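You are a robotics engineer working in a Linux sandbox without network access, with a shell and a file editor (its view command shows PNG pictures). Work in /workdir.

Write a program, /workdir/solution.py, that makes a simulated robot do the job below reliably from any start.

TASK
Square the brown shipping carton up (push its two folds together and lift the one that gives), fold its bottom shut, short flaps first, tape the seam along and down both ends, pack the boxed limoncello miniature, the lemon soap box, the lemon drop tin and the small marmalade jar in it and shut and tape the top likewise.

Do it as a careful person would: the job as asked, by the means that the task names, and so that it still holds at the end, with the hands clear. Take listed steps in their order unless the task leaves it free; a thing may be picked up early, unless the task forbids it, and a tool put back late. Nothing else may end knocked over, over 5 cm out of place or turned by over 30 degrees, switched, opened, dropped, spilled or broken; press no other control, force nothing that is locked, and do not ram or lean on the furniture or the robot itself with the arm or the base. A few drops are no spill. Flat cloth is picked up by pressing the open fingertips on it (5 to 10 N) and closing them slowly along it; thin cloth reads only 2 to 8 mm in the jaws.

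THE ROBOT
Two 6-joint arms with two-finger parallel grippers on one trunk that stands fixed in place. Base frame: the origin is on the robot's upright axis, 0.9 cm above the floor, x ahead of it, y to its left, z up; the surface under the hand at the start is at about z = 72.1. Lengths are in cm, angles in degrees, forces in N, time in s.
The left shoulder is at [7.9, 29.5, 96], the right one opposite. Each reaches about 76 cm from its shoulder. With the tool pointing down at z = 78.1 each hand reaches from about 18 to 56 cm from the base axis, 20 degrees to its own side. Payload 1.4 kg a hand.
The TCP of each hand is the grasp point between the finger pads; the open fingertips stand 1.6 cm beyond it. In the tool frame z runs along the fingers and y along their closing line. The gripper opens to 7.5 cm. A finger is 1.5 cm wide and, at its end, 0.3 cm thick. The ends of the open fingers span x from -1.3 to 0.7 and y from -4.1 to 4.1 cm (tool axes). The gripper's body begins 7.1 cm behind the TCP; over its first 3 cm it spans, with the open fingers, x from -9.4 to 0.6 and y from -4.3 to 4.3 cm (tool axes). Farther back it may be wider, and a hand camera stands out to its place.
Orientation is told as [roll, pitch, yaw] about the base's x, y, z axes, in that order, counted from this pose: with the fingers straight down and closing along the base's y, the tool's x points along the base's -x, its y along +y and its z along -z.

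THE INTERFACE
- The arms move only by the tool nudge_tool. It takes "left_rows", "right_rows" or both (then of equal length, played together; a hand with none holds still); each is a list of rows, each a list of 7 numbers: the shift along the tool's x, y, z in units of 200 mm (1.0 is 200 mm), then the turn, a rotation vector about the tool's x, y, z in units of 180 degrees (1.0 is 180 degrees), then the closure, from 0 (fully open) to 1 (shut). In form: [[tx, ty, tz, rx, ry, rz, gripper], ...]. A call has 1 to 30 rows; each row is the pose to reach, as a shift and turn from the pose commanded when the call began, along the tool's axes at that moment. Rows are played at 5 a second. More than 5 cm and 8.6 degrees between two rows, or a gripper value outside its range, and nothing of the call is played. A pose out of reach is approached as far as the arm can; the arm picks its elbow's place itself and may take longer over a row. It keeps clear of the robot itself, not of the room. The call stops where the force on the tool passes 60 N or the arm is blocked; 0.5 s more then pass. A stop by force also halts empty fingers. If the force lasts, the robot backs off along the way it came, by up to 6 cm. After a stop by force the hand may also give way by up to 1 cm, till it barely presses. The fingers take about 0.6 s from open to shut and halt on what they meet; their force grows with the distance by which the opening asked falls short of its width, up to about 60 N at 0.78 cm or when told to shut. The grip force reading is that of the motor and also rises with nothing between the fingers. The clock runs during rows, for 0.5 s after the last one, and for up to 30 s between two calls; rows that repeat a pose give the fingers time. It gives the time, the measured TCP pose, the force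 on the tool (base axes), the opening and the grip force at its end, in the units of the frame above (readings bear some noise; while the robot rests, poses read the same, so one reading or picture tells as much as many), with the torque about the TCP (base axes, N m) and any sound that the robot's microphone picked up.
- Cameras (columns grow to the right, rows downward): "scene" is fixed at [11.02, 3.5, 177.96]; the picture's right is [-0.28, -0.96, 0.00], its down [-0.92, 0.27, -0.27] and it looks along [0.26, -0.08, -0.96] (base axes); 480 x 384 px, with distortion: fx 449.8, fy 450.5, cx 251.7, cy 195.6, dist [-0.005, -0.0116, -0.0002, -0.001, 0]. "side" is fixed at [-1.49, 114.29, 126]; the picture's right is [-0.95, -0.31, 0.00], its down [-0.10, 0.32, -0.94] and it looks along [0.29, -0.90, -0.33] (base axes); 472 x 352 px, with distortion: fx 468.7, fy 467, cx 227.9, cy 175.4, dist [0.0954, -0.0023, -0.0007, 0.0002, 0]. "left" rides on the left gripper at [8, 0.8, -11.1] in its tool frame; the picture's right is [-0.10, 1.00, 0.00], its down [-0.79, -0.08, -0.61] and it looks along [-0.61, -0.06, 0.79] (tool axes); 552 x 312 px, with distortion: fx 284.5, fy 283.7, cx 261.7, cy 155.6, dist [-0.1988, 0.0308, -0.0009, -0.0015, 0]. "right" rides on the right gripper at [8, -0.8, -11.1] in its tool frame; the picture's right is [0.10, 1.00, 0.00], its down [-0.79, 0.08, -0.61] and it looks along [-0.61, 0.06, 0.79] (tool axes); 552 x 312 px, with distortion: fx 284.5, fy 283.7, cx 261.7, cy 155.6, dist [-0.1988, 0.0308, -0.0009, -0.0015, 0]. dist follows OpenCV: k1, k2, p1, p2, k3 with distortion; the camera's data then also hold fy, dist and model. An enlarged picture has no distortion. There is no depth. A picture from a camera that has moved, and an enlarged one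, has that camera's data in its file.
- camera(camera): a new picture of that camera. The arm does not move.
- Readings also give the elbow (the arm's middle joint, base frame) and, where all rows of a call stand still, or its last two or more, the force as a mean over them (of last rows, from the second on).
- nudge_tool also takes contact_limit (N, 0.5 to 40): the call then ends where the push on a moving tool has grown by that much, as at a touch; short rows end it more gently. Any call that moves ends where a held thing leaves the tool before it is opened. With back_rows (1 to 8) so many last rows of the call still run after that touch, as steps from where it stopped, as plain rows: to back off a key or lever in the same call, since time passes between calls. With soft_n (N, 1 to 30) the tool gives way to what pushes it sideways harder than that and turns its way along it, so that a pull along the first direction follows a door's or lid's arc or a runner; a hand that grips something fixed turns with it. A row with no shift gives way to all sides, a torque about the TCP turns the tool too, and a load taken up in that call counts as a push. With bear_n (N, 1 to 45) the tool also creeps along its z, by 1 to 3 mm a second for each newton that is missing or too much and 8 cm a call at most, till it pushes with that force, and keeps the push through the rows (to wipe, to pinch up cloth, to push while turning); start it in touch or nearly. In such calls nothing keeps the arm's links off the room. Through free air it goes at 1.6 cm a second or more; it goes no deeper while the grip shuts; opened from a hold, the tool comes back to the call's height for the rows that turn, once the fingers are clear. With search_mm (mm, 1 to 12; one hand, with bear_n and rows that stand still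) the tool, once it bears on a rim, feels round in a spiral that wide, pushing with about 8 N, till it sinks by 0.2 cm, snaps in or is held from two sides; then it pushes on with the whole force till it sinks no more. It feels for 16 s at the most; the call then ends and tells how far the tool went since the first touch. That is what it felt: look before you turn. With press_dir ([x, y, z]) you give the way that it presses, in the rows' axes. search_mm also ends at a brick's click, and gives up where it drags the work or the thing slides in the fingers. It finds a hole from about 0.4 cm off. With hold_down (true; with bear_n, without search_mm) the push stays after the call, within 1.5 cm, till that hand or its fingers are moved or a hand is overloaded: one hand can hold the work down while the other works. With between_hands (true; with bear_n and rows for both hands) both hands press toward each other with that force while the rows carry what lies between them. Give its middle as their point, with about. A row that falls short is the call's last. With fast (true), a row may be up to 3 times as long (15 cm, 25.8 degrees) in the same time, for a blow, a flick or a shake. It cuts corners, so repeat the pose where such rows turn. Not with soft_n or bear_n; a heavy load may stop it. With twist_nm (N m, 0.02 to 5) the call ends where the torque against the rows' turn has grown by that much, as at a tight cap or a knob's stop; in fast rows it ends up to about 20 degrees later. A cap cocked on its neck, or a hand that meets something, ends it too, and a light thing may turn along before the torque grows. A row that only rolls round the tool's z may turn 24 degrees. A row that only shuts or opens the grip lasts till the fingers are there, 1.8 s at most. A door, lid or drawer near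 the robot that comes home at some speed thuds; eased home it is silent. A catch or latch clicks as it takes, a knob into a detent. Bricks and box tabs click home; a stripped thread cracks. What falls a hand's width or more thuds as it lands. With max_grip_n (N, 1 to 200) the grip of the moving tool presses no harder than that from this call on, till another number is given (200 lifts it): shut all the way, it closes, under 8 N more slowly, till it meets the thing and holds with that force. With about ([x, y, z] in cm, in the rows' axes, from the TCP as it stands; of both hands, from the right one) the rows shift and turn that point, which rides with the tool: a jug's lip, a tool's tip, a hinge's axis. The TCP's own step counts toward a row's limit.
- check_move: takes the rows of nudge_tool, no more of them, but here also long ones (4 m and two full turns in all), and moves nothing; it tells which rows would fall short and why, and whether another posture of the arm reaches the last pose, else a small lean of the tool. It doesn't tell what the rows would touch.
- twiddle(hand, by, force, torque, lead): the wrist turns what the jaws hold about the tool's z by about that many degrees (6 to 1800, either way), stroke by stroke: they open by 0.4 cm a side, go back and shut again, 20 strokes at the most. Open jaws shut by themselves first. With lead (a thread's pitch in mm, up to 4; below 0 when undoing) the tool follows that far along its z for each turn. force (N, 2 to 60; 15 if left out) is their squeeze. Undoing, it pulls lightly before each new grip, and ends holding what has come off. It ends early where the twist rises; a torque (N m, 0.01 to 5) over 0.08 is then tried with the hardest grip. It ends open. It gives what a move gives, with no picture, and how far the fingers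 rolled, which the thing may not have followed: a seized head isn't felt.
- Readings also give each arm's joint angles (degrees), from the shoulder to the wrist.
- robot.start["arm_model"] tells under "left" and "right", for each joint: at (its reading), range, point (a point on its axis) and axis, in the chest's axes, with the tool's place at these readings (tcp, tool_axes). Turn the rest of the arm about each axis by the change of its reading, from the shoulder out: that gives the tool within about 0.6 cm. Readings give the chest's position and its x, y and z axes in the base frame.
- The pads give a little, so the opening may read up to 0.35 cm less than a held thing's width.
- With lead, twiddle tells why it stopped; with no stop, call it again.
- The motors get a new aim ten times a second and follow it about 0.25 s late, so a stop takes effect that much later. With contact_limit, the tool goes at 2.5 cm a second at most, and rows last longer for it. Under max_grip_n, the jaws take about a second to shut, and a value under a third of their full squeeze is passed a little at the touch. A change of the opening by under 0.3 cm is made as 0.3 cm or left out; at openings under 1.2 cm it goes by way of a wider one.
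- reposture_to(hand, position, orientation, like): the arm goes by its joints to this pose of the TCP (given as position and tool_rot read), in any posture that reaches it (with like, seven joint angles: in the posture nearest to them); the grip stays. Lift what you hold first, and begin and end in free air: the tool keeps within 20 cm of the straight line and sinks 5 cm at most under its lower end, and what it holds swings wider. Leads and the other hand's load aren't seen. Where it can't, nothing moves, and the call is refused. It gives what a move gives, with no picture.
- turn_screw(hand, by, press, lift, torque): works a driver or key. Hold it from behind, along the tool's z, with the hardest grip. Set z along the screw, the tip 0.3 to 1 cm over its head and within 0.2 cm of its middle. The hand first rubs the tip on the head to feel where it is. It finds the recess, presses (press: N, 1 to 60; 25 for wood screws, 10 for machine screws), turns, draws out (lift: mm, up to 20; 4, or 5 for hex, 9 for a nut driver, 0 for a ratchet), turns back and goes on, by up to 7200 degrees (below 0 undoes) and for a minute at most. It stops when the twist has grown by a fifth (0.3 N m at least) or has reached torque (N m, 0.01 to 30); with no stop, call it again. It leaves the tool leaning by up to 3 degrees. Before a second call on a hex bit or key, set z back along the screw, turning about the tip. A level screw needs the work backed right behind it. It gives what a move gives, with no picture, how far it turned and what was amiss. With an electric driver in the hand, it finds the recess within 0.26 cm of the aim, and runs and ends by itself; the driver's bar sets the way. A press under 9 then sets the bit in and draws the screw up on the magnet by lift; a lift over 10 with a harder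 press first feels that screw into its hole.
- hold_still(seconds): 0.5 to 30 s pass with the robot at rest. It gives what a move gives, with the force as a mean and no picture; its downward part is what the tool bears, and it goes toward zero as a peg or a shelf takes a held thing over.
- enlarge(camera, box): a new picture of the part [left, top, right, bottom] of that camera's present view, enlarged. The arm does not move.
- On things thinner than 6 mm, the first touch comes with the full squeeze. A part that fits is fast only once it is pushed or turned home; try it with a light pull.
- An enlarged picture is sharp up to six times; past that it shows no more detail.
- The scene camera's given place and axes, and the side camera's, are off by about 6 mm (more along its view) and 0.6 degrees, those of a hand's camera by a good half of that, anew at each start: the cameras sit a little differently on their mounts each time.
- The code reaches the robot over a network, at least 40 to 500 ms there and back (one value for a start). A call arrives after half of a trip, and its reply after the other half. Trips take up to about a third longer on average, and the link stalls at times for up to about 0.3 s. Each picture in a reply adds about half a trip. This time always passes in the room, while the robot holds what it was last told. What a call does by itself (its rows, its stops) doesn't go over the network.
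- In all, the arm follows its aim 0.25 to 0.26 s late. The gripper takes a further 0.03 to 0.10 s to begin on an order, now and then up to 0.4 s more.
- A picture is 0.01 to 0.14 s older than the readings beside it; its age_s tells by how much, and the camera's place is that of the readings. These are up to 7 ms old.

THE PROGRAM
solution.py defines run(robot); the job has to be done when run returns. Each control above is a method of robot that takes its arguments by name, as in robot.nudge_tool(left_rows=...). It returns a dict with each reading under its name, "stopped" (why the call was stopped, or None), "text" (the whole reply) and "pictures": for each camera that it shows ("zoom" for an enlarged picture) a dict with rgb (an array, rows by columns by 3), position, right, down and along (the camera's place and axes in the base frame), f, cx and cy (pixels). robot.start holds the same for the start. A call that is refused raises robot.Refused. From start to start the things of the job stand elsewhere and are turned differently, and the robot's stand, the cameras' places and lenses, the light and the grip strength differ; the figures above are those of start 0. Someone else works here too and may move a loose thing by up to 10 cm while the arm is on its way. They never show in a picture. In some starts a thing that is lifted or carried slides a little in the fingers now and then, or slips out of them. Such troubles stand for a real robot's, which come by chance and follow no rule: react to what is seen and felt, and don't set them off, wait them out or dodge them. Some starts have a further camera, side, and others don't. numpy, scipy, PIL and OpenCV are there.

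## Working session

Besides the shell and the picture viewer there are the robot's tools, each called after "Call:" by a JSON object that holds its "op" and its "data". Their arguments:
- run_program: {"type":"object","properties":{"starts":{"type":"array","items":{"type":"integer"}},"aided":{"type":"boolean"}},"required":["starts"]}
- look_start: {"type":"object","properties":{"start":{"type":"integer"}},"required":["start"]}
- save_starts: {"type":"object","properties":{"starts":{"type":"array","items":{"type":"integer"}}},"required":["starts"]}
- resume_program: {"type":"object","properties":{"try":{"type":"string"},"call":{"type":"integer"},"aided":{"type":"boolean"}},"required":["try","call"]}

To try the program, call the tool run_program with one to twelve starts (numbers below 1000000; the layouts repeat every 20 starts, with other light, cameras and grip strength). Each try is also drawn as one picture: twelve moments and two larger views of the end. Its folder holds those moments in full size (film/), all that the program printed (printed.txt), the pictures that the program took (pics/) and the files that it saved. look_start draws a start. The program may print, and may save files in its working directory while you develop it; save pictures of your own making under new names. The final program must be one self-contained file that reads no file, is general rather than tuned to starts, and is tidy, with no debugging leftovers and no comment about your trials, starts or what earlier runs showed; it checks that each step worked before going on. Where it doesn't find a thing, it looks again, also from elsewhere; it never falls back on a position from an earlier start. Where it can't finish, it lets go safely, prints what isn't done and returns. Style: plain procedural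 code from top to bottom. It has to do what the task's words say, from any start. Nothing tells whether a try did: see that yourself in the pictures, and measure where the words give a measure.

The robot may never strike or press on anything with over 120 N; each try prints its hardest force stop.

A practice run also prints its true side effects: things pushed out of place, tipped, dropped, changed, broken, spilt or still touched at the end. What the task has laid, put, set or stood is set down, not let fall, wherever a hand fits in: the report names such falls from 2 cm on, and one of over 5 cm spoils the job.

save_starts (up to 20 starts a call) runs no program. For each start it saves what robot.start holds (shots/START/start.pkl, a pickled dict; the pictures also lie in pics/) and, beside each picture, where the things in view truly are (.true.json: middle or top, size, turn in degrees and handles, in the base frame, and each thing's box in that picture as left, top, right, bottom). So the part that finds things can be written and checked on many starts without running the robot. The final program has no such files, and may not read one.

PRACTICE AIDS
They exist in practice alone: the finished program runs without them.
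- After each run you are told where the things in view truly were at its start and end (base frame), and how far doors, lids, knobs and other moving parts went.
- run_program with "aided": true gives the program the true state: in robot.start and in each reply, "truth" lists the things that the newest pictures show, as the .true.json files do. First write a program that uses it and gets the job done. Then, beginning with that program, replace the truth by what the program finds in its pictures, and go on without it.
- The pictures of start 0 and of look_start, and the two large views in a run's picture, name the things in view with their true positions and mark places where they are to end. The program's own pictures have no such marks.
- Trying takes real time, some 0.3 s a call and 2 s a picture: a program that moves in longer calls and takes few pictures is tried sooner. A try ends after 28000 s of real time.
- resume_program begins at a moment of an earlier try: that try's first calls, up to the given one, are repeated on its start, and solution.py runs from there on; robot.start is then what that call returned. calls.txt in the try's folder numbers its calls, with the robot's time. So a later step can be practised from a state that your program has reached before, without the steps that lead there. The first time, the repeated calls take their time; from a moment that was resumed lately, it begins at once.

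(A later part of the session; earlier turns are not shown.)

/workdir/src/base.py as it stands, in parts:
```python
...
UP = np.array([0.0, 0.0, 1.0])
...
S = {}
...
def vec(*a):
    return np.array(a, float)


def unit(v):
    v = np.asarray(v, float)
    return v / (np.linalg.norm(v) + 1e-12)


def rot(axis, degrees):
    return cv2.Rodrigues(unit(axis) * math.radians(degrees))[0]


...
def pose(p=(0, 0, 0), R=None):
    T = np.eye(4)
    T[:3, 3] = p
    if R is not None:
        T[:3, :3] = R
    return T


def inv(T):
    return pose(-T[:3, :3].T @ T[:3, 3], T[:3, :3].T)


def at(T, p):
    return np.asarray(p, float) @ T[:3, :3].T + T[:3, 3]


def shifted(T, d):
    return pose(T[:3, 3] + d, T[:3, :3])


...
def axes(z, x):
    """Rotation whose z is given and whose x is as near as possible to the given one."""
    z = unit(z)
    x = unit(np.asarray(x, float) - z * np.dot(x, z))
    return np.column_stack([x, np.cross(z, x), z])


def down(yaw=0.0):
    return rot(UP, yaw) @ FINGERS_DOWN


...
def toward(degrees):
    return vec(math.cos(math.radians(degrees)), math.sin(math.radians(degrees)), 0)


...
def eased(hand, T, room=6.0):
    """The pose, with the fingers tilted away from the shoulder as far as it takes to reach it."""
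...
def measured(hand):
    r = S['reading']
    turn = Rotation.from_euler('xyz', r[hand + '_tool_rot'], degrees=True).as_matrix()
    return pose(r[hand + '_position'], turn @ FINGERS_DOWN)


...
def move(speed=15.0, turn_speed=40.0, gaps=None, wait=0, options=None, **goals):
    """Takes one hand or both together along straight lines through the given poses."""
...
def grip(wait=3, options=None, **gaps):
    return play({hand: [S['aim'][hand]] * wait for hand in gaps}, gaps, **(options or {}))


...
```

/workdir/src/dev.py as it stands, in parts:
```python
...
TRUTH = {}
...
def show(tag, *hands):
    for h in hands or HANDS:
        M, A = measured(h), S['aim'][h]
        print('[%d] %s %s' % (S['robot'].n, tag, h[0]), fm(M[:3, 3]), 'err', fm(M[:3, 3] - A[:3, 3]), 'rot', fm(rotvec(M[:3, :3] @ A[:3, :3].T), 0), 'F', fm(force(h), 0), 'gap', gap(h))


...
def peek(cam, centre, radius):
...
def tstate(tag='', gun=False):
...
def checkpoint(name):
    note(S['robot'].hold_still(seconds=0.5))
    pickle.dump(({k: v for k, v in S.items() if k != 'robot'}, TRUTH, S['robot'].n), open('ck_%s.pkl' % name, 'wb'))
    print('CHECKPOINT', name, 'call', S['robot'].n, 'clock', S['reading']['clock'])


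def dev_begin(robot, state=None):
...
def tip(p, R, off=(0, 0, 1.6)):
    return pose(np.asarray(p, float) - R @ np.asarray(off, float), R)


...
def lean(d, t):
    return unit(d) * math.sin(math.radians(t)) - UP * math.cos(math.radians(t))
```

```bash
cd /workdir; cat src/dev.py; cat exp/e3.py; cat tools/build.py; cat tools/dry.py; cat tools/last.py
```

```text
# ---------------------------------------------------------------- development aids
import pickle, time, os
np.set_printoptions(precision=2, suppress=True, linewidth=200)
TRUTH = {}


class Spy:
    def __init__(self, robot):
        self.r = robot; self.start = robot.start; self.Refused = robot.Refused; self.n = 0; self.log = []
        self.keep(robot.start)
    def keep(self, reply):
        for t in reply.get('truth') or []:
            TRUTH[t['name'].replace('brown shipping ', '')] = dict(t, call=self.n)
    def __getattr__(self, name):
        def call(**k):
            self.n += 1
            reply = getattr(self.r, name)(**k)
            self.keep(reply)
            if 'left_position' in reply and 'aim' in S:
                self.log.append((self.n, {k: v for k, v in reply.items() if k not in ('pictures', 'text')}, dict(S['aim'])))
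                if len(self.log) % 5 == 0: pickle.dump(self.log, open('log.pkl', 'wb'))
            if name in ('nudge_tool', 'hold_still', 'reposture_to'):
                extra = [l for l in reply['text'].split('\n') if not l.startswith(('clock', 'left_', 'right_', 'chest', 'left joints', 'right joints'))]
                if extra: print('   [%d]' % self.n, ' | '.join(extra))
            return reply
        return call


def show(tag, *hands):
    for h in hands or HANDS:
        M, A = measured(h), S['aim'][h]
        print('[%d] %s %s' % (S['robot'].n, tag, h[0]), fm(M[:3, 3]), 'err', fm(M[:3, 3] - A[:3, 3]), 'rot', fm(rotvec(M[:3, :3] @ A[:3, :3].T), 0), 'F', fm(force(h), 0), 'gap', gap(h))


def raw_project(c, P):
    d = np.asarray(P, float) - c['position']
    z = d @ c['along']
    return vec(c['cx'] + c['f'] * (d @ c['right']) / z, c['cy'] + c['f'] * (d @ c['down']) / z), z


def peek(cam, centre, radius):
    c = S['cams'][cam]
    (u, v), z = raw_project(c, centre)
    h, w = c['shape']
    a = min(c['f'] * radius / z, w / 2); b = a * h / w
    u = np.clip(u, a, w - a); v = np.clip(v, b, h - b)
    return S['robot'].enlarge(camera=cam, box=[int(u - a), int(v - b), int(u + a), int(v + b)])['pictures']['zoom']


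def tstate(tag='', gun=False):
    n = S['robot'].n
    out = []
    for k, t in TRUTH.items():
        if t['call'] != n: continue
        if k == 'carton' or (gun and k == 'blue tape gun'): out.append('%s %s yaw %g tilt %s' % (k, fm(t['centre']), t.get('yaw'), t.get('tilt')))
        elif 'now' in t and abs(t['now']) > 1.0 and k not in ('carton back wall',): out.append('%s=%g' % (''.join(w[0] if i else w[:2] for i, w in enumerate(k.split()[1:3])), t['now']))
    print('[%d] %s truth:' % (n, tag), '; '.join(out))


def checkpoint(name):
    note(S['robot'].hold_still(seconds=0.5))
    pickle.dump(({k: v for k, v in S.items() if k != 'robot'}, TRUTH, S['robot'].n), open('ck_%s.pkl' % name, 'wb'))
    print('CHECKPOINT', name, 'call', S['robot'].n, 'clock', S['reading']['clock'])


def dev_begin(robot, state=None):
    spy = Spy(robot)
    if state and robot.start['clock'] > 0:
        import base64, zlib
        s, t, n = pickle.loads(zlib.decompress(base64.b64decode(state)))
        S.clear(); S.update(s); TRUTH.update(t); spy.n = n; S['robot'] = spy
        note(robot.start)
    else:
        begin(spy)
        S['cams'] = {k: dict({a: b for a, b in p.items() if a != 'rgb'}, shape=p['rgb'].shape[:2]) for k, p in robot.start['pictures'].items()}
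    return spy


def carton0():
    t = TRUTH['carton']
    return pose([t['centre'][0], t['centre'][1], t['foot_top_z'][0]], rot(UP, t['yaw']))


def tip(p, R, off=(0, 0, 1.6)):
    return pose(np.asarray(p, float) - R @ np.asarray(off, float), R)


def chk(hand, Ts):
    r = [solve_arm(hand, T) for T in (Ts if isinstance(Ts, list) else [Ts])]
    k = int(np.argmin([a[1] for a in r]))
    if r[k][1] < 3: print('!! reach', hand, k, r[k][0], round(r[k][1], 1))
    return Ts


def fm(v, n=1):
    return '(' + ' '.join('%.*f' % (n, a) for a in np.ravel(v)) + ')'


def lean(d, t):
    return unit(d) * math.sin(math.radians(t)) - UP * math.cos(math.radians(t))

def run(robot):
    robot=dev_begin(robot)
    C=carton0(); e,f=C[:3,0],C[:3,1]
    RL=axes(lean(f+0.8*e,40),-e); RR=axes(lean(-e+0.4*f,30),-f)
    L=lambda x,y,z: eased('left',tip(at(C,[x,y,z]),RL)); Rr=lambda x,z: eased('right',tip(at(C,[x,-2,z]),RR))
    w=lambda h: fm(at(inv(C)@measured(h),TIP))+fm(force(h),0)
    move(left=L(-2,-14.5,10),right=Rr(28,10),gaps={'left':0.1,'right':0.1})
    move(left=L(-2,-14.5,0.5),right=Rr(28,0.5),wait=2,speed=8)
    move(left=L(-2,-14.5,-0.8),right=Rr(28,-0.8),wait=2,speed=3)
    zl=at(inv(C)@measured('left'),TIP)[2]; zr=at(inv(C)@measured('right'),TIP)[2]; print(w('left'),w('right'))
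    move(left=L(-2,-14.5,zl+0.6),right=Rr(27,zr+0.2),wait=2,speed=3)
    move(left=L(-2,-11.5,zl+0.6),wait=2,speed=2); print(w('left')); tstate()
    peek('side',at(C,[-2,-12,1]),5)
    move(left=L(-2,-11.3,zl-1.6),wait=2,speed=2); print(w('left')); tstate()
    peek('side',at(C,[-2,-12,1]),5)
    move(right=Rr(24.5,zr+0.2),speed=2,wait=2); print(w('left'),w('right')); tstate()
    for a in (10,20,30,45,60,75,90):
        ar=math.radians(a)
        move(right=Rr(10+14.5*math.cos(ar),14.5*math.sin(ar)-0.3),speed=4,wait=2); print(a,w('left'),w('right')); tstate()
        if a%30==0: peek('side',at(C,[8,0,8]),22)
    checkpoint('sq')
    move(right=Rr(28,14),speed=6); peek('side',at(C,[8,0,8]),22); tstate()
"""build.py exp/x.py [checkpoint.pkl]: solution.py = library + experiment"""
import sys,base64,zlib,re
exp=open(sys.argv[1]).read()
m=re.match(r'#use (.*)',exp)
parts=m.group(1).split() if m else ['base','dev']
out=''.join(open(f'/workdir/src/{p}.py').read()+'\n' for p in parts)
state=repr(base64.b64encode(zlib.compress(open(sys.argv[2],'rb').read())).decode()) if len(sys.argv)>2 else 'None'
out+=f'STATE = {state}\n'+exp
compile(out,'solution.py','exec')
open('/workdir/solution.py','w').write(out)
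"""dry.py START: plays solution.py against an ideal stand-in robot to catch reach errors and typos."""
import sys,pickle,runpy,json,glob,numpy as np,os
s=int(sys.argv[1]); G=runpy.run_path('/workdir/solution.py'); G=G['run'].__globals__
st=pickle.load(open(f'/workdir/shots/{s}/start.pkl','rb'))
st['truth']=[t for f in glob.glob(f'/workdir/shots/{s}/pics/*.true.json') for t in json.load(open(f))['things']]
def reply():
    r=dict(st);r['truth']=[];r['text']='clock'
    for h in ('left','right'):
        T=G['S']['aim'][h]; r[h+'_position']=list(T[:3,3]); r[h+'_tool_rot']=list(G['Rotation'].from_matrix(T[:3,:3]@G['FINGERS_DOWN']).as_euler('xyz',degrees=True)); r[h+'_finger_gap']=G['S']['gap'][h]
    return r
class R:
    start=st
    class Refused(Exception):pass
    def __getattr__(self,n):
        def c(**k):
            r=reply(); r['pictures']=dict(st['pictures'],zoom=st['pictures']['scene']); return r
        return c
if G.get('STATE'):
    import base64,zlib
    R.start=dict(pickle.loads(zlib.decompress(base64.b64decode(G['STATE'])))[0]['reading'])
os.chdir('/tmp'); 
if len(sys.argv)<3: G['print']=lambda *a,**k:None
G['run'](R()); print('dry ok')
import sys,glob
sys.path.insert(0,'/workdir/tools');from mont import mont
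d=sorted(glob.glob('/workdir/runs/*'),key=lambda s:int(s.split('/')[-1].split('_')[0]))[-1]
cols=int(sys.argv[1]) if len(sys.argv)>1 else 4
sc=float(sys.argv[2]) if len(sys.argv)>2 else 1
fs=[f for f in sorted(glob.glob(d+'/pics/*.png')) if '/000_' not in f]
if len(sys.argv)>3: fs=eval('fs['+sys.argv[3]+']')
if fs: mont(fs,'/workdir/view/a.png',cols,sc)
print(d,len(fs))
```

View /workdir/start0/pics/000_side.png

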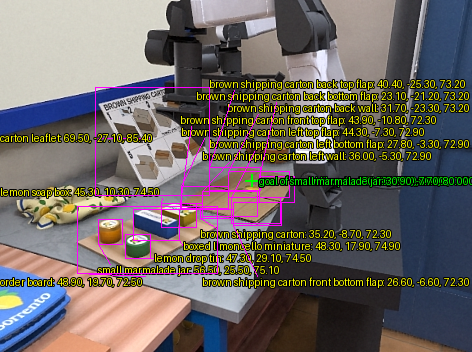

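```bash
cd /workdir; ls view runs/014_start15 runs/014_start15/pics; cat shots/15/pics/000_scene.true.json | head -c 5000; cat exp/e5.py
```

```text
runs/014_start15:
calls.txt
ck_sq2.pkl
film
film.png
log.pkl
pics
printed.txt
solution.py

runs/014_start15/pics:
034_zoom.json
034_zoom.png
043_zoom.json
043_zoom.png

view:
a.png
b.png
{"time_s": 0.0, "things": [{"name": "brown shipping carton", "centre": [49.6, -11.7, 72.2], "size": [22.0, 10.1, 0.4], "yaw": -96.0, "tilt": 0, "foot_top_z": [72.0, 72.4]}, {"name": "boxed limoncello miniature", "centre": [62.2, 21.3, 74.7], "size": [11.9, 3.9, 3.9], "yaw": 172.0, "tilt": 0, "foot_top_z": [72.8, 76.7], "box": [142, 247, 189, 291]}, {"name": "brown shipping carton inside", "top": [45.1, -11.2, 79.9], "size": [20.8, 13.8], "yaw": -96.0}, {"name": "lemon soap box", "centre": [63.9, 29.9, 74.3], "size": [8.3, 5.2, 3.1], "yaw": 172.0, "tilt": 0, "foot_top_z": [72.8, 75.9], "box": [120, 276, 161, 314]}, {"name": "lemon drop tin", "centre": [64.5, 9.8, 74.2], "size": [5.9, 5.9, 2.9], "yaw": 169.0, "tilt": 0, "foot_top_z": [72.8, 75.7], "box": [172, 216, 195, 239]}, {"name": "small marmalade jar", "centre": [55.7, 11.5, 74.8], "size": [4.9, 4.9, 4.2], "yaw": 169.0, "tilt": 0, "foot_top_z": [72.8, 76.9], "box": [198, 238, 218, 261]}, {"name": "brown shipping carton front bottom flap", "centre": [40.7, -10.8, 72.2], "handles": [[38.1, -6.9, 72.2]], "moves": "turns", "axis": [0.1, 0.99, 0.0], "pivot": [44.5, -11.2, 72.2], "now": 0.0, "shut_open": [90.0, 0.0], "box": [266, 190, 332, 250]}, {"name": "brown shipping carton back bottom flap", "centre": [39.2, -25.7, 73.1], "handles": [[35.9, -28.9, 73.1]], "moves": "turns", "axis": [-0.1, -0.99, 0.0], "pivot": [43.0, -26.1, 73.1], "now": 0.0, "shut_open": [90.0, 0.0], "box": [297, 150, 359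, 206]}, {"name": "brown shipping carton left bottom flap", "centre": [41.5, -7.3, 72.8], "handles": [[38.3, -9.4, 72.9]], "moves": "turns", "axis": [-0.1, -0.99, 0.03], "pivot": [45.3, -7.7, 72.8], "now": 0.0, "shut_open": [90.0, 0.0], "box": [263, 191, 317, 249]}, {"name": "brown shipping carton back wall", "centre": [48.0, -26.6, 73.1], "moves": "turns", "axis": [-0.99, 0.1, 0.0], "pivot": [46.9, -37.5, 72.9], "now": 178.0, "shut_open": [90.0, 0.0], "box": [266, 134, 310, 191]}, {"name": "brown shipping carton left wall", "centre": [49.9, -8.2, 72.8], "moves": "turns", "axis": [-0.99, 0.1, 0.0], "pivot": [49.2, -15.6, 72.9], "now": 2.0, "shut_open": [90.0, 0.0], "box": [235, 172, 295, 233]}, {"name": "terracotta tile", "centre": [45.8, 64.3, 72.5], "size": [9.7, 9.7, 0.9], "yaw": -88.0, "tilt": 0, "foot_top_z": [72.0, 72.9]}, {"name": "brown shipping carton front top flap", "centre": [58.4, -12.6, 72.2], "handles": [[61.4, -12.9, 72.2]], "moves": "turns", "axis": [-0.1, -0.99, 0.0], "pivot": [54.6, -12.2, 72.2], "now": 0.0, "shut_open": [90.0, 0.0], "box": [214, 157, 266, 212]}, {"name": "brown shipping carton left top flap", "centre": [58.4, -9.1, 72.8], "handles": [[61.3, -9.4, 72.8]], "moves": "turns", "axis": [0.1, 0.99, -0.03], "pivot": [54.6, -8.7, 72.8], "now": 0.0, "shut_open": [90.0, 0.0], "box": [215, 158, 267, 212]}, {"name": "brown shipping carton back top flap", "centre": [56.9, -27.5, 73.1], "handles": [[59.8, -27.8, 73.1]], "moves": "turns", "axis": [0.1, 0.99, 0.0], "pivot": [53.1, -27.1, 73.1], "now": 0.0, "shut_open": [90.0, 0.0], "box": [246, 104, 296, 170]}, {"name": "folded blue t-shirt", "centre": [65.2, 64.1, 77.2], "size": [18.9, 22.9, 2.1], "yaw": -87.0, "tilt": 0, "foot_top_z": [75.9, 78.4], "box": [11, 367, 74, 397]}]}def run(robot):
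    robot=dev_begin(robot,STATE)
    C=carton0(); C[2,3]=72.0; e,f=C[:3,0],C[:3,1]
    RR=axes(lean(-e+0.4*f,30),-f)
    Rr=lambda x,z: eased('right',tip(at(C,[x,-1,z]),RR))
    w=lambda h: fm(at(inv(C)@measured(h),TIP))+fm(force(h),0)
    lew=lambda: TRUTH['carton left wall']['now']
    arc=lambda a,r=12: Rr(11+r*math.cos(math.radians(a))+0.3*math.sin(math.radians(a)),0.3+r*math.sin(math.radians(a))-0.3*math.cos(math.radians(a)))
    for a in (100,115,130,145):
        move(right=[arc(a-7),arc(a)],speed=6,wait=2); print(a,lew(),w('right'))
    peek('side',at(C,[0,0,8]),22); tstate()
    for a in (130,115,100,85,70,55):
        move(right=[arc(a+7),arc(a)],speed=6,wait=2); print(a,lew(),w('right'))
    peek('side',at(C,[0,0,8]),22); tstate()
    checkpoint('sq2')
```

```bash
cd /workdir; for r in runs/*; do echo $r $(ls $r/pics | grep png | tr '\n' ' '); done; cat tools/mont.py; cat tools/maps.py | head -50
```

```text
runs/002_start5 000_left.png 000_right.png 000_scene.png 000_side.png 001_zoom.png 002_zoom.png 003_zoom.png 004_zoom.png 005_zoom.png
runs/003_start1 000_left.png 000_right.png 000_scene.png 000_side.png 002_right.png
runs/004_start2 000_left.png 000_right.png 000_scene.png 000_side.png 002_zoom.png 003_zoom.png 004_zoom.png 005_zoom.png 008_right.png 010_right.png 013_right.png 015_right.png 017_right.png
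runs/005_start3 000_left.png 000_right.png 000_scene.png 000_side.png 003_zoom.png 005_left.png 007_zoom.png 008_left.png 011_zoom.png 012_left.png 014_zoom.png 015_left.png 018_zoom.png 019_left.png 021_zoom.png 022_left.png 023_zoom.png
runs/006_start19 000_left.png 000_right.png 000_scene.png 000_side.png 012_zoom.png 018_zoom.png 022_zoom.png 025_zoom.png 029_zoom.png 033_zoom.png 036_zoom.png
runs/007_start5 000_left.png 000_right.png 000_scene.png 000_side.png 005_zoom.png 010_zoom.png 014_zoom.png 017_zoom.png 021_zoom.png 025_zoom.png
runs/008_start2 000_left.png 000_right.png 000_scene.png 000_side.png 001_zoom.png 002_zoom.png 003_zoom.png 004_zoom.png 005_zoom.png 006_zoom.png 007_zoom.png 008_zoom.png 009_zoom.png 010_zoom.png
runs/009_start3 000_left.png 000_right.png 000_scene.png 000_side.png 012_zoom.png 022_zoom.png 032_zoom.png
runs/010_start3 000_left.png 000_right.png 000_scene.png 000_side.png 008_zoom.png 010_zoom.png 017_zoom.png 020_zoom.png 024_zoom.png 028_zoom.png
runs/011_start4 000_left.png 000_right.png 000_scene.png 000_side.png
runs/012_start15 000_left.png 000_right.png 000_scene.png 000_side.png 008_zoom.png 010_zoom.png 017_zoom.png 021_zoom.png 025_zoom.png 029_zoom.png
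runs/013_start15 065_zoom.png
runs/014_start15 034_zoom.png 043_zoom.png
import sys,cv2,numpy as np
def mont(files,out,cols=3,scale=1.0,label=True):
    ims=[]
    for f in files:
        im=cv2.imread(f) if isinstance(f,str) else f
        if im is None: continue
        im=cv2.resize(im,None,fx=scale,fy=scale,interpolation=cv2.INTER_CUBIC if scale>1 else cv2.INTER_AREA)
        if label and isinstance(f,str): cv2.putText(im,'/'.join(f.split('/')[-3:]).replace('/pics','').replace('.png',''),(3,14),0,0.45,(0,255,255),1)
        ims.append(im)
    h=max(i.shape[0] for i in ims);w=max(i.shape[1] for i in ims)
    rows=(len(ims)+cols-1)//cols
    M=np.zeros((rows*h,min(cols,len(ims))*w,3),np.uint8)
    for k,i in enumerate(ims):
        r,c=divmod(k,cols);M[r*h:r*h+i.shape[0],c*w:c*w+i.shape[1]]=i
    cv2.imwrite(out,M)
if __name__=='__main__':
    mont(sys.argv[4:],sys.argv[1],int(sys.argv[2]),float(sys.argv[3]))
import pickle,sys,json,glob
exec(open('/workdir/src/base.py').read())
sys.path.insert(0,'tools');from mont import mont
ims=[];LAY={}
for s in range(20):
    st=pickle.load(open(f'shots/{s}/start.pkl','rb'));c=st['pictures']['scene']
    T={}
    for f in glob.glob(f'/workdir/shots/{s}/pics/*.true.json'):
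        for t in json.load(open(f))['things']: T[t['name'].replace('brown shipping ','')]=t
    lw=T['carton left wall']; ax=np.array(lw['axis']); yaw=heading(-ax)-90
    if 'carton' in T: yaw=T['carton']['yaw']
    ctr=np.array(lw['centre'])+3.5*toward(yaw); ctr[2]-=0.8
    LAY[s]=dict(T=T,yaw=yaw,ctr=ctr)
    k=3.0
    X,Y=np.meshgrid(95-np.arange(int(95*k))/k,60-np.arange(int(155*k))/k,indexing='ij')
    d=np.stack([X,Y,X*0+ctr[2]],-1)-c['position'];z=d@c['along'];a=d@c['right']/z;b=d@c['down']/z;r=a*a+b*b;g=1+c['dist'][0]*r+c['dist'][1]*r*r
    im=cv2.remap(c['rgb'][:,:,::-1].copy(),(c['cx']+c['f']*a*g).astype('f'),(c['cy']+c['fy']*b*g).astype('f'),cv2.INTER_LINEAR)
    P=lambda p:(int((60-p[1])*k),int((95-p[0])*k))
    for y in (30,-30):
        cv2.circle(im,P((6,y)),int(53*k),(0,255,0),1)
    cv2.circle(im,P((6,30)),int(70*k),(0,255,255),1)
    C=pose(ctr,rot(UP,yaw));cv2.polylines(im,[np.array([P(at(C,(x,y,0))) for x,y in((-11,-12.5),(26,-12.5),(26,12.5),(-11,12.5))])],False,(0,0,255),1)
    cv2.circle(im,P(at(C,(7,-12.5,0))),4,(0,0,255),-1)
    cv2.putText(im,str(s),(3,20),0,0.7,(255,255,0),2);ims.append(im)
    print(s,round(yaw),np.round(at(C,(7.5,0,0))),end='; ')
mont(ims,'view/a.png',4);pickle.dump(LAY,open('tools/lay.pkl','wb'))
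```

```bash
cd /workdir; python3 tools/mont.py view/a.png 3 1 runs/004_start2/pics/00[2-8]*.png runs/004_start2/pics/01*.png runs/002_start5/pics/00[1-3]_zoom.png
```

```text
(no output)
```

View /workdir/view/a.png

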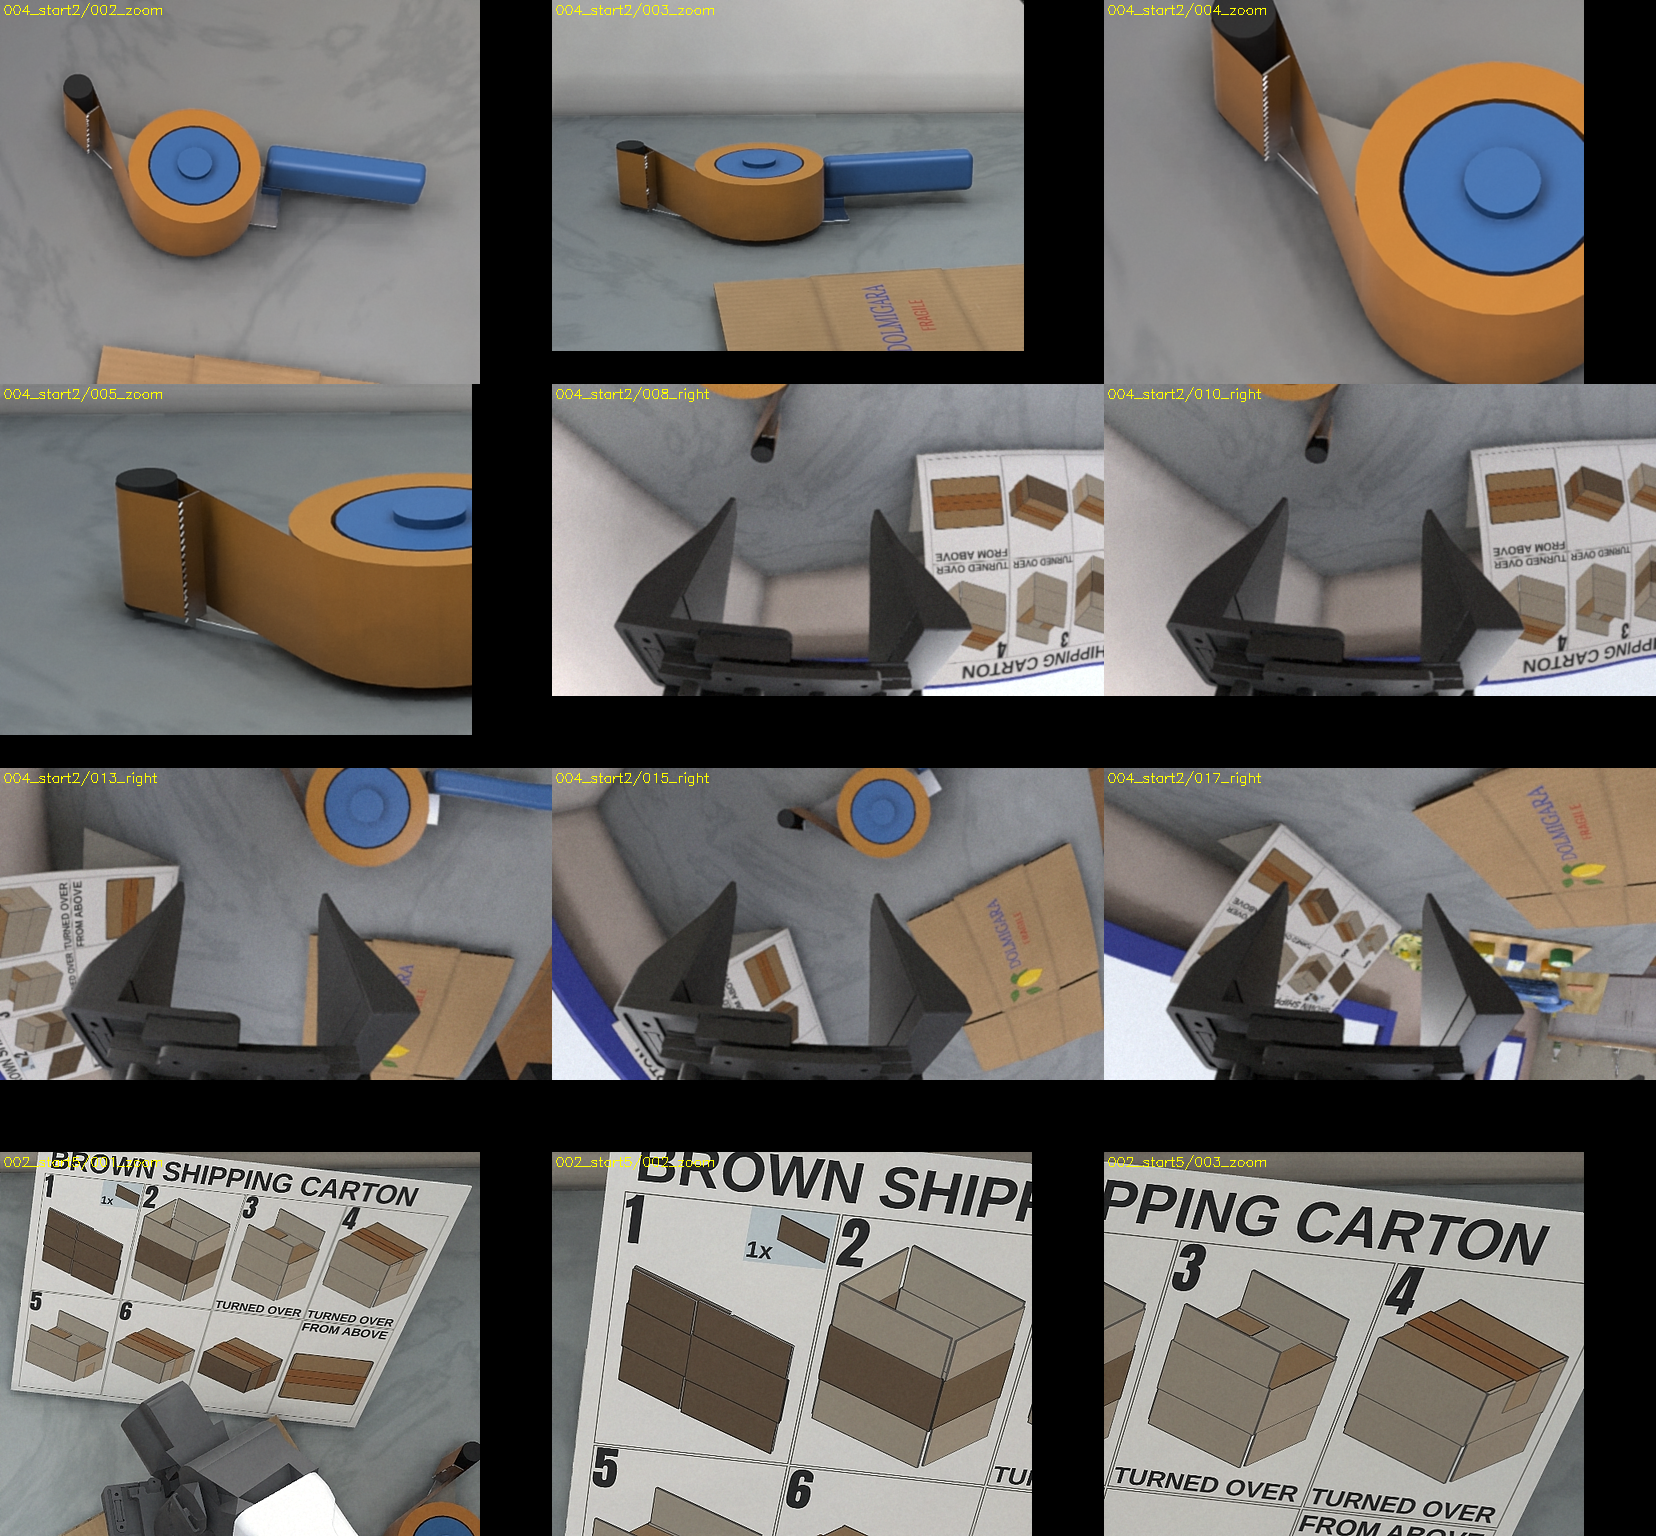

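```bash
cd /workdir; cat runs/004_start2/pics/002_zoom.json; echo; grep -i "gun" runs/004_start2/printed.txt | head; python3 - <<'E'
import pickle
L=pickle.load(open('tools/lay.pkl','rb'))
for s in range(20):
    T=L[s]['T']
    g=T.get('blue tape gun'); lf=[t for k,t in T.items() if 'leaflet' in k]
    print(s, L[s]['ctr'].round(1), round(L[s]['yaw']), g and (g['centre'],g['size'],g['yaw'],g.get('handles'),g['foot_top_z']), lf and (lf[0]['centre'],lf[0]['yaw']))
E
```

```text
{"position": [41.17, -2.72, 172.78], "right": [-0.998, -0.0628, 0.0], "down": [-0.0603, 0.959, -0.277], "along": [0.0174, -0.2765, -0.9609], "f": 1348.2, "cx": 115.2, "cy": 651.2, "age_s": 0.048}
{'name': 'blue tape gun', 'centre': [34.9, -72.0, 75.3], 'size': [30.7, 12.5, 5.8], 'yaw': -5.0, 'tilt': 0, 'foot_top_z': [72.4, 78.2], 'handles': [[25.5, -73.0, 75.3]], 'call': 0}
0 [35.2 -8.7 72.1] -103 None ([69.5, -27.1, 85.4], -97.0)
1 [ 41.6 -38.   73.5] -108 None []
2 [ 34.8 -30.2  72.4] -95 ([34.9, -72.0, 75.3], [30.7, 12.5, 5.8], -5.0, [[25.5, -73.0, 75.3]], [72.4, 78.2]) []
3 [ 37.4 -17.9  72.9] -74 None []
4 [ 44.4 -10.2  73. ] -69 None []
5 [ 37.1 -18.7  72.4] -70 None []
6 [ 39.3 -16.5  72.8] -81 None []
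7 [44.1 -1.4 73.6] -75 None []
8 [30.7 -9.9 72.6] -13 None []
9 [ 28.3 -11.6  72.1] -11 None []
10 [49.3 -6.7 72.4] -31 None []
11 [ 42.8 -16.1  72.7] -102 None []
12 [ 25.  -27.6  72.7] -126 None []
13 [ 38.7 -27.5  72.2] -112 None []
14 [ 39.7 -17.6  73. ] -66 None []
15 [ 49.5 -11.7  72. ] -96 None []
16 [ 39.3 -18.7  72.9] -67 None []
17 [32.2 -6.9 72.1] 14 None []
18 [ 29.5 -19.8  72.5] -86 None []
19 [39.6 -8.4 72.5] -61 None []
```

```bash
cd /workdir; python3 tools/maps.py >/dev/null; python3 -c "
import cv2
im=cv2.imread('view/a.png');print(im.shape)"
```

```text
(1425, 1860, 3)
```

View /workdir/view/a.png

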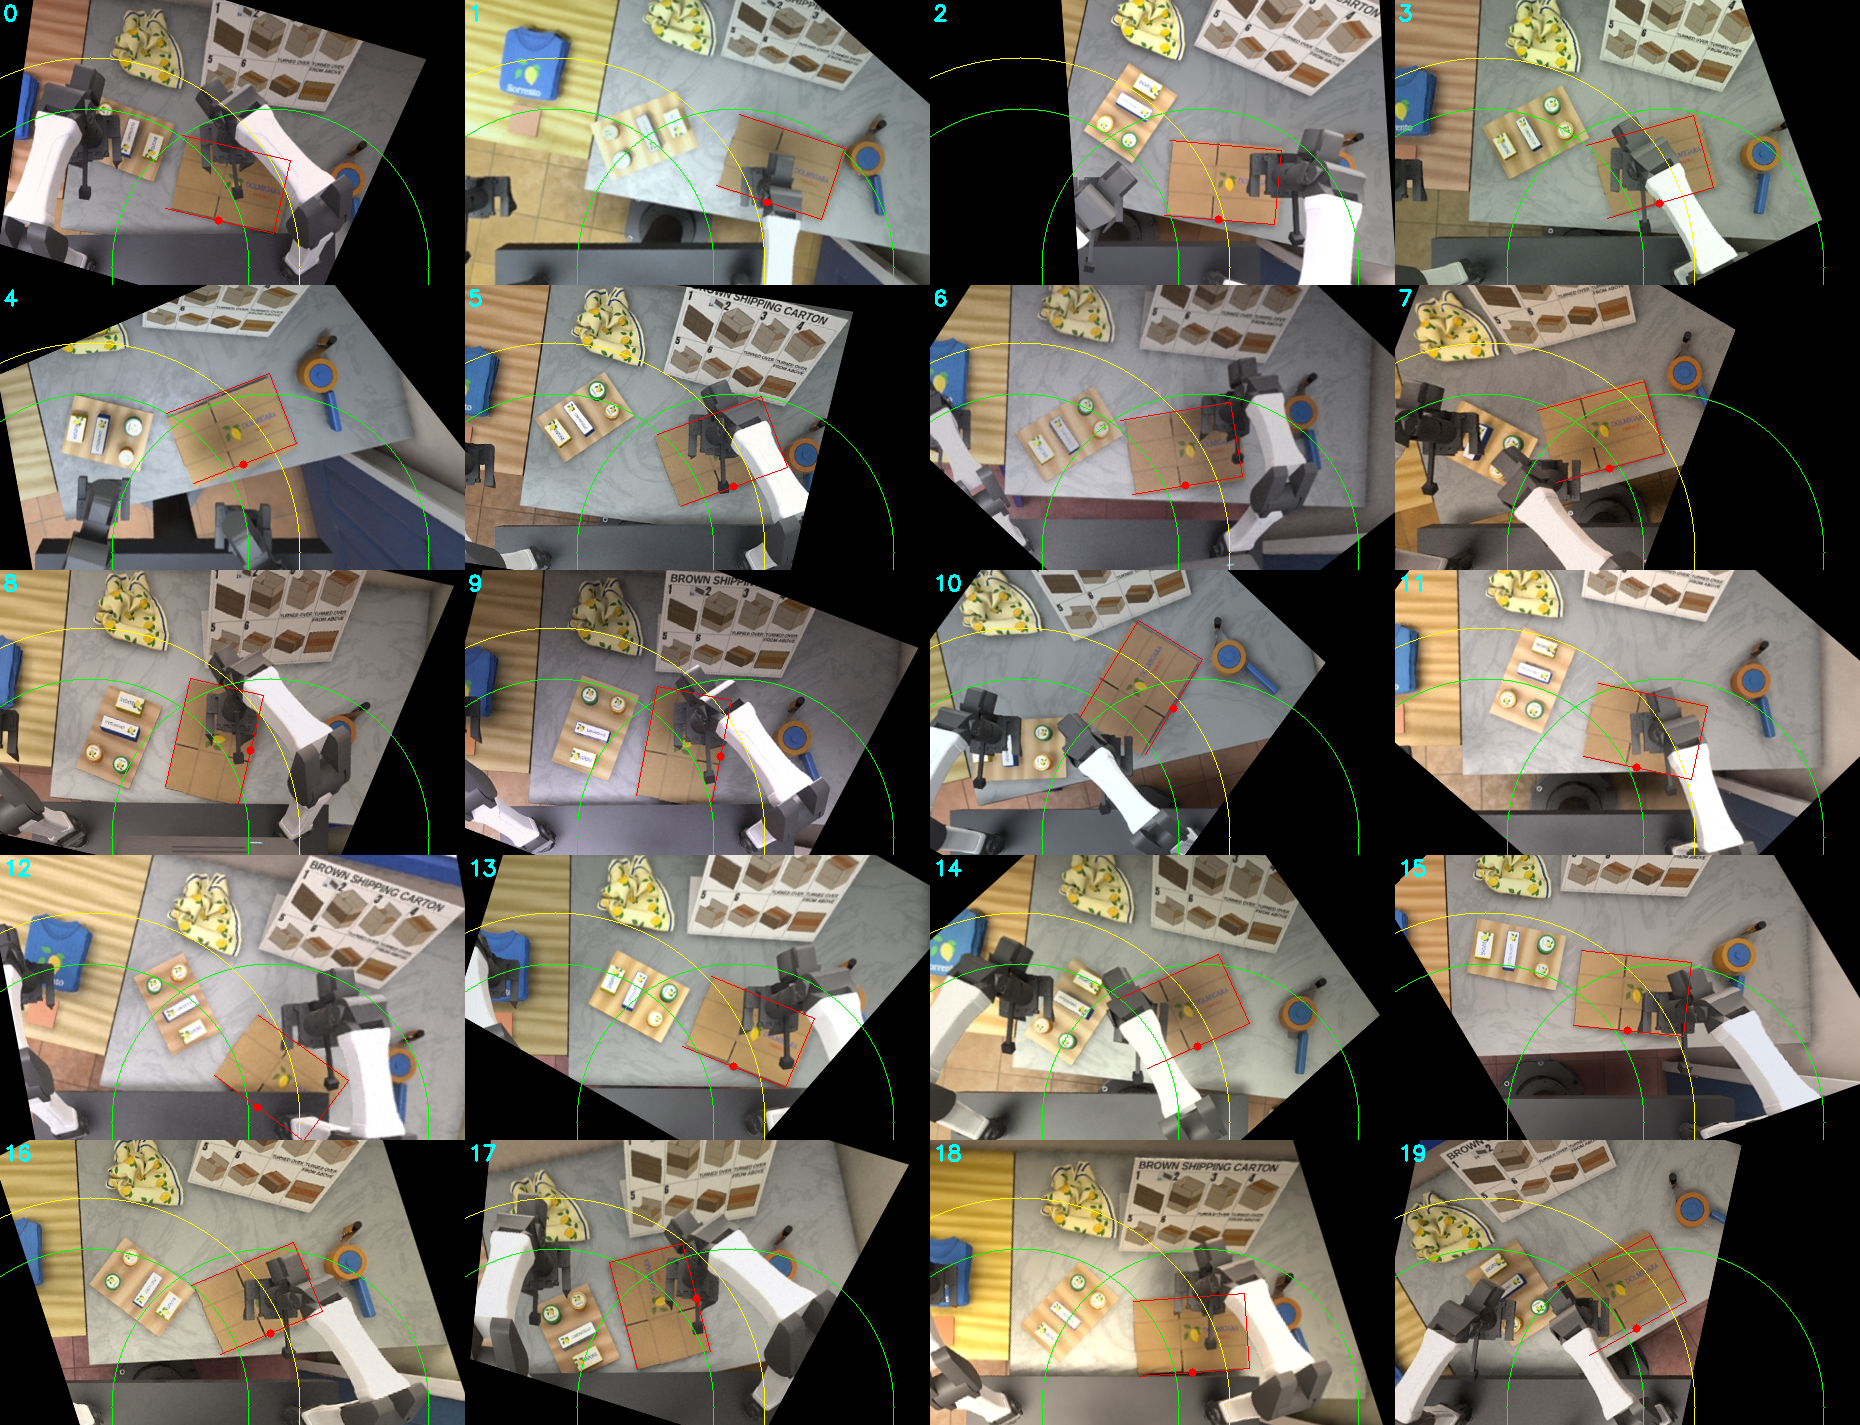

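```bash
cd /workdir; python3 - <<'E'
import json,numpy as np,cv2
exec(open('src/base.py').read())
np.set_printoptions(precision=2,suppress=True)
d='runs/004_start2/pics/'
cam=lambda n:{k:np.array(v) for k,v in json.load(open(d+n+'.json')).items()}
def ray(c,u,v): return c['position'],unit(c['along']+c['right']*(u-c['cx'])/c['f']+c['down']*(v-c['cy'])/c['f'])
def tri(*rs):
    A=sum(np.eye(3)-np.outer(r,r) for p,r in rs);b=sum((np.eye(3)-np.outer(r,r))@p for p,r in rs);X=np.linalg.solve(A,b);return X
G=inv(pose((34.9,-72,72.4),rot(UP,-5)))
a,b,c,e=cam('002_zoom'),cam('003_zoom'),cam('004_zoom'),cam('005_zoom')
P={'roller':tri(ray(a,78,86),ray(e,147,94)),'hub':tri(ray(c,298,180),ray(e,430,127)),'bladetip':tri(ray(c,161,77),ray(e,181,116)),'bladeback':tri(ray(c,185,56),ray(e,200,107)),'bladebot':tri(ray(c,162,160),ray(e,187,238))}
for k,v in P.items(): print(k,at(G,v))
im=np.hstack([cv2.resize(cv2.imread(d+'002_zoom.png')[50:280,40:450],None,fx=2.2,fy=2.2,interpolation=cv2.INTER_CUBIC),cv2.resize(cv2.imread(d+'015_right.png')[:115,200:405],None,fx=4.4,fy=4.4,interpolation=cv2.INTER_CUBIC)])
# top view at the height of the roller's top
k=25;X,Y=np.meshgrid(np.arange(-17*k,17*k)/k,-np.arange(-8*k,8*k)/k);o=[]
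for z in (at(G,P['roller'])[2],at(G,P['roller'])[2]-1.2):
    W=at(inv(G),np.stack([X,Y,X*0+z],-1))-a['position'];zz=W@a['along']
    t=cv2.remap(cv2.imread(d+'002_zoom.png'),(a['cx']+a['f']*W@a['right']/zz).astype('f'),(a['cy']+a['f']*W@a['down']/zz).astype('f'),cv2.INTER_CUBIC)
    for x in range(-16,17,2): cv2.line(t,((x+17)*k,0),((x+17)*k,16*k),(255,255,255) if x%10==0 else (90,90,90),1)
    for y in range(-8,9,2): cv2.line(t,(0,(8-y)*k),(34*k,(8-y)*k),(255,255,255) if y==0 else (90,90,90),1)
    o.append(t)
o=np.hstack(o);W=max(o.shape[1],im.shape[1])
cv2.imwrite('view/a.png',np.vstack([np.pad(x,((0,0),(0,W-x.shape[1]),(0,0))) for x in (im,o)]))
E
```

```text
roller [13.99 -5.9   4.67]
hub [5.28 2.06 5.92]
bladetip [12.77 -3.17  4.62]
bladeback [12.   -4.24  4.58]
bladebot [12.83 -3.26 -0.47]
```

View /workdir/view/a.png

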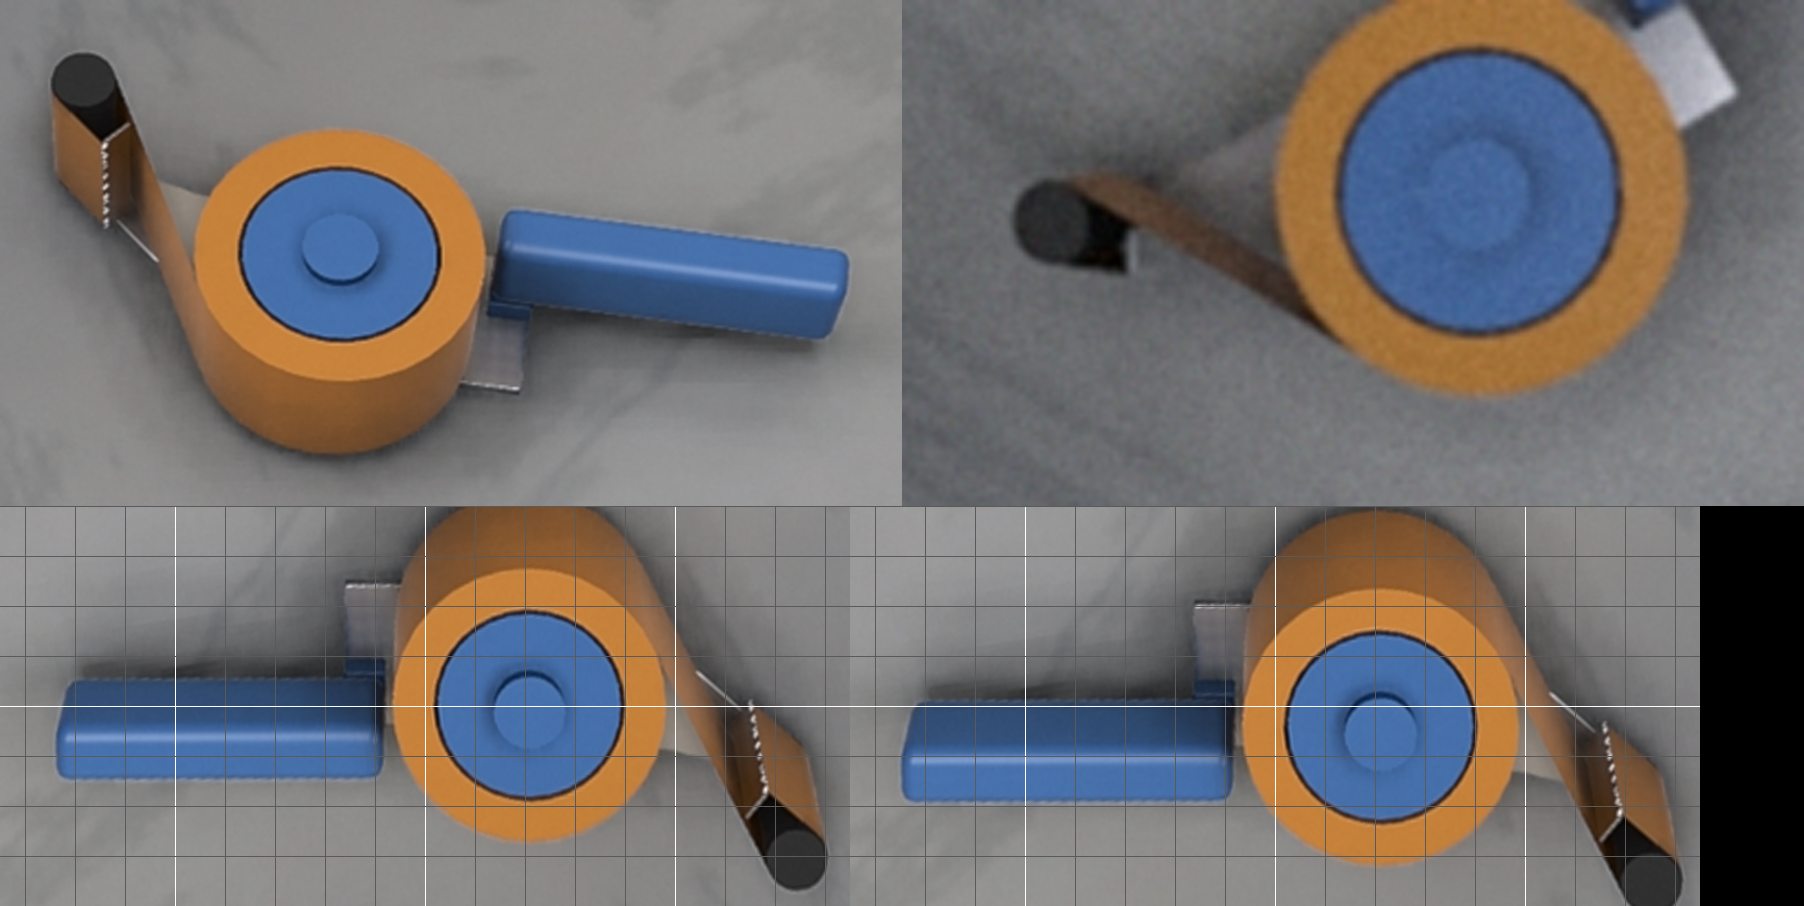

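```bash
cd /workdir; cat >> src/dev.py <<'E'


ROLLER = vec(10.6, -6.15, 2.9)


def gun0():
    t = TRUTH['blue tape gun']
    return pose([t['centre'][0], t['centre'][1], t['foot_top_z'][0]], rot(UP, t['yaw'])) @ pose((3.8, 0.93, 0))


def gun_at(p, u, th):
    X = -UP * math.cos(math.radians(th)) - u * math.sin(math.radians(th))
    R = axes(np.cross(UP, u), X)
    return pose(p - R @ ROLLER, R)
E
cat > exp/g1.py <<'E'
def run(robot):
    robot=dev_begin(robot)
    move(right=eased('right',pose((52,-50,98),down(-20))),wait=2)
    robot.camera(camera='right')
    if 'blue tape gun' not in TRUTH: TRUTH['blue tape gun']=dict(centre=[56.7,-51.5,75],yaw=-3,foot_top_z=[72,78],call=0)
    print(TRUTH['blue tape gun'])
    G=gun0(); tau=35
    H=tip((-8.3,-2.75,0.7),axes(lean(vec(1,0,0),tau),vec(-1,0,0)))
    S['H']=H
    move(right=shifted(G@H,(0,0,8)),wait=2); robot.camera(camera='right')
    move(right=G@H,speed=6,wait=2); show('at','right'); robot.camera(camera='right')
    grip(right=0); show('grip','right')
    move(right=shifted(G@H,(0,0,12)),speed=8,wait=3); show('lift','right'); robot.camera(camera='right'); tstate(gun=True)
    peek('side',at(G,(0,0,12)),22)
    u=toward(170)
    T=gun_at(vec(58,-27,80),u,20)@H
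    move(right=[shifted(G@H,(-3,0,24)),T],speed=10,turn_speed=30,wait=3); show('up','right'); robot.camera(camera='right'); tstate(gun=True)
    print('expected centre',at(measured('right')@inv(H),(-3.8,-0.93,2.9)))
    peek('side',vec(55,-27,88),25)
    checkpoint('gun')
E
python3 tools/build.py exp/g1.py && python3 tools/dry.py 15
```

```text
dry ok
```

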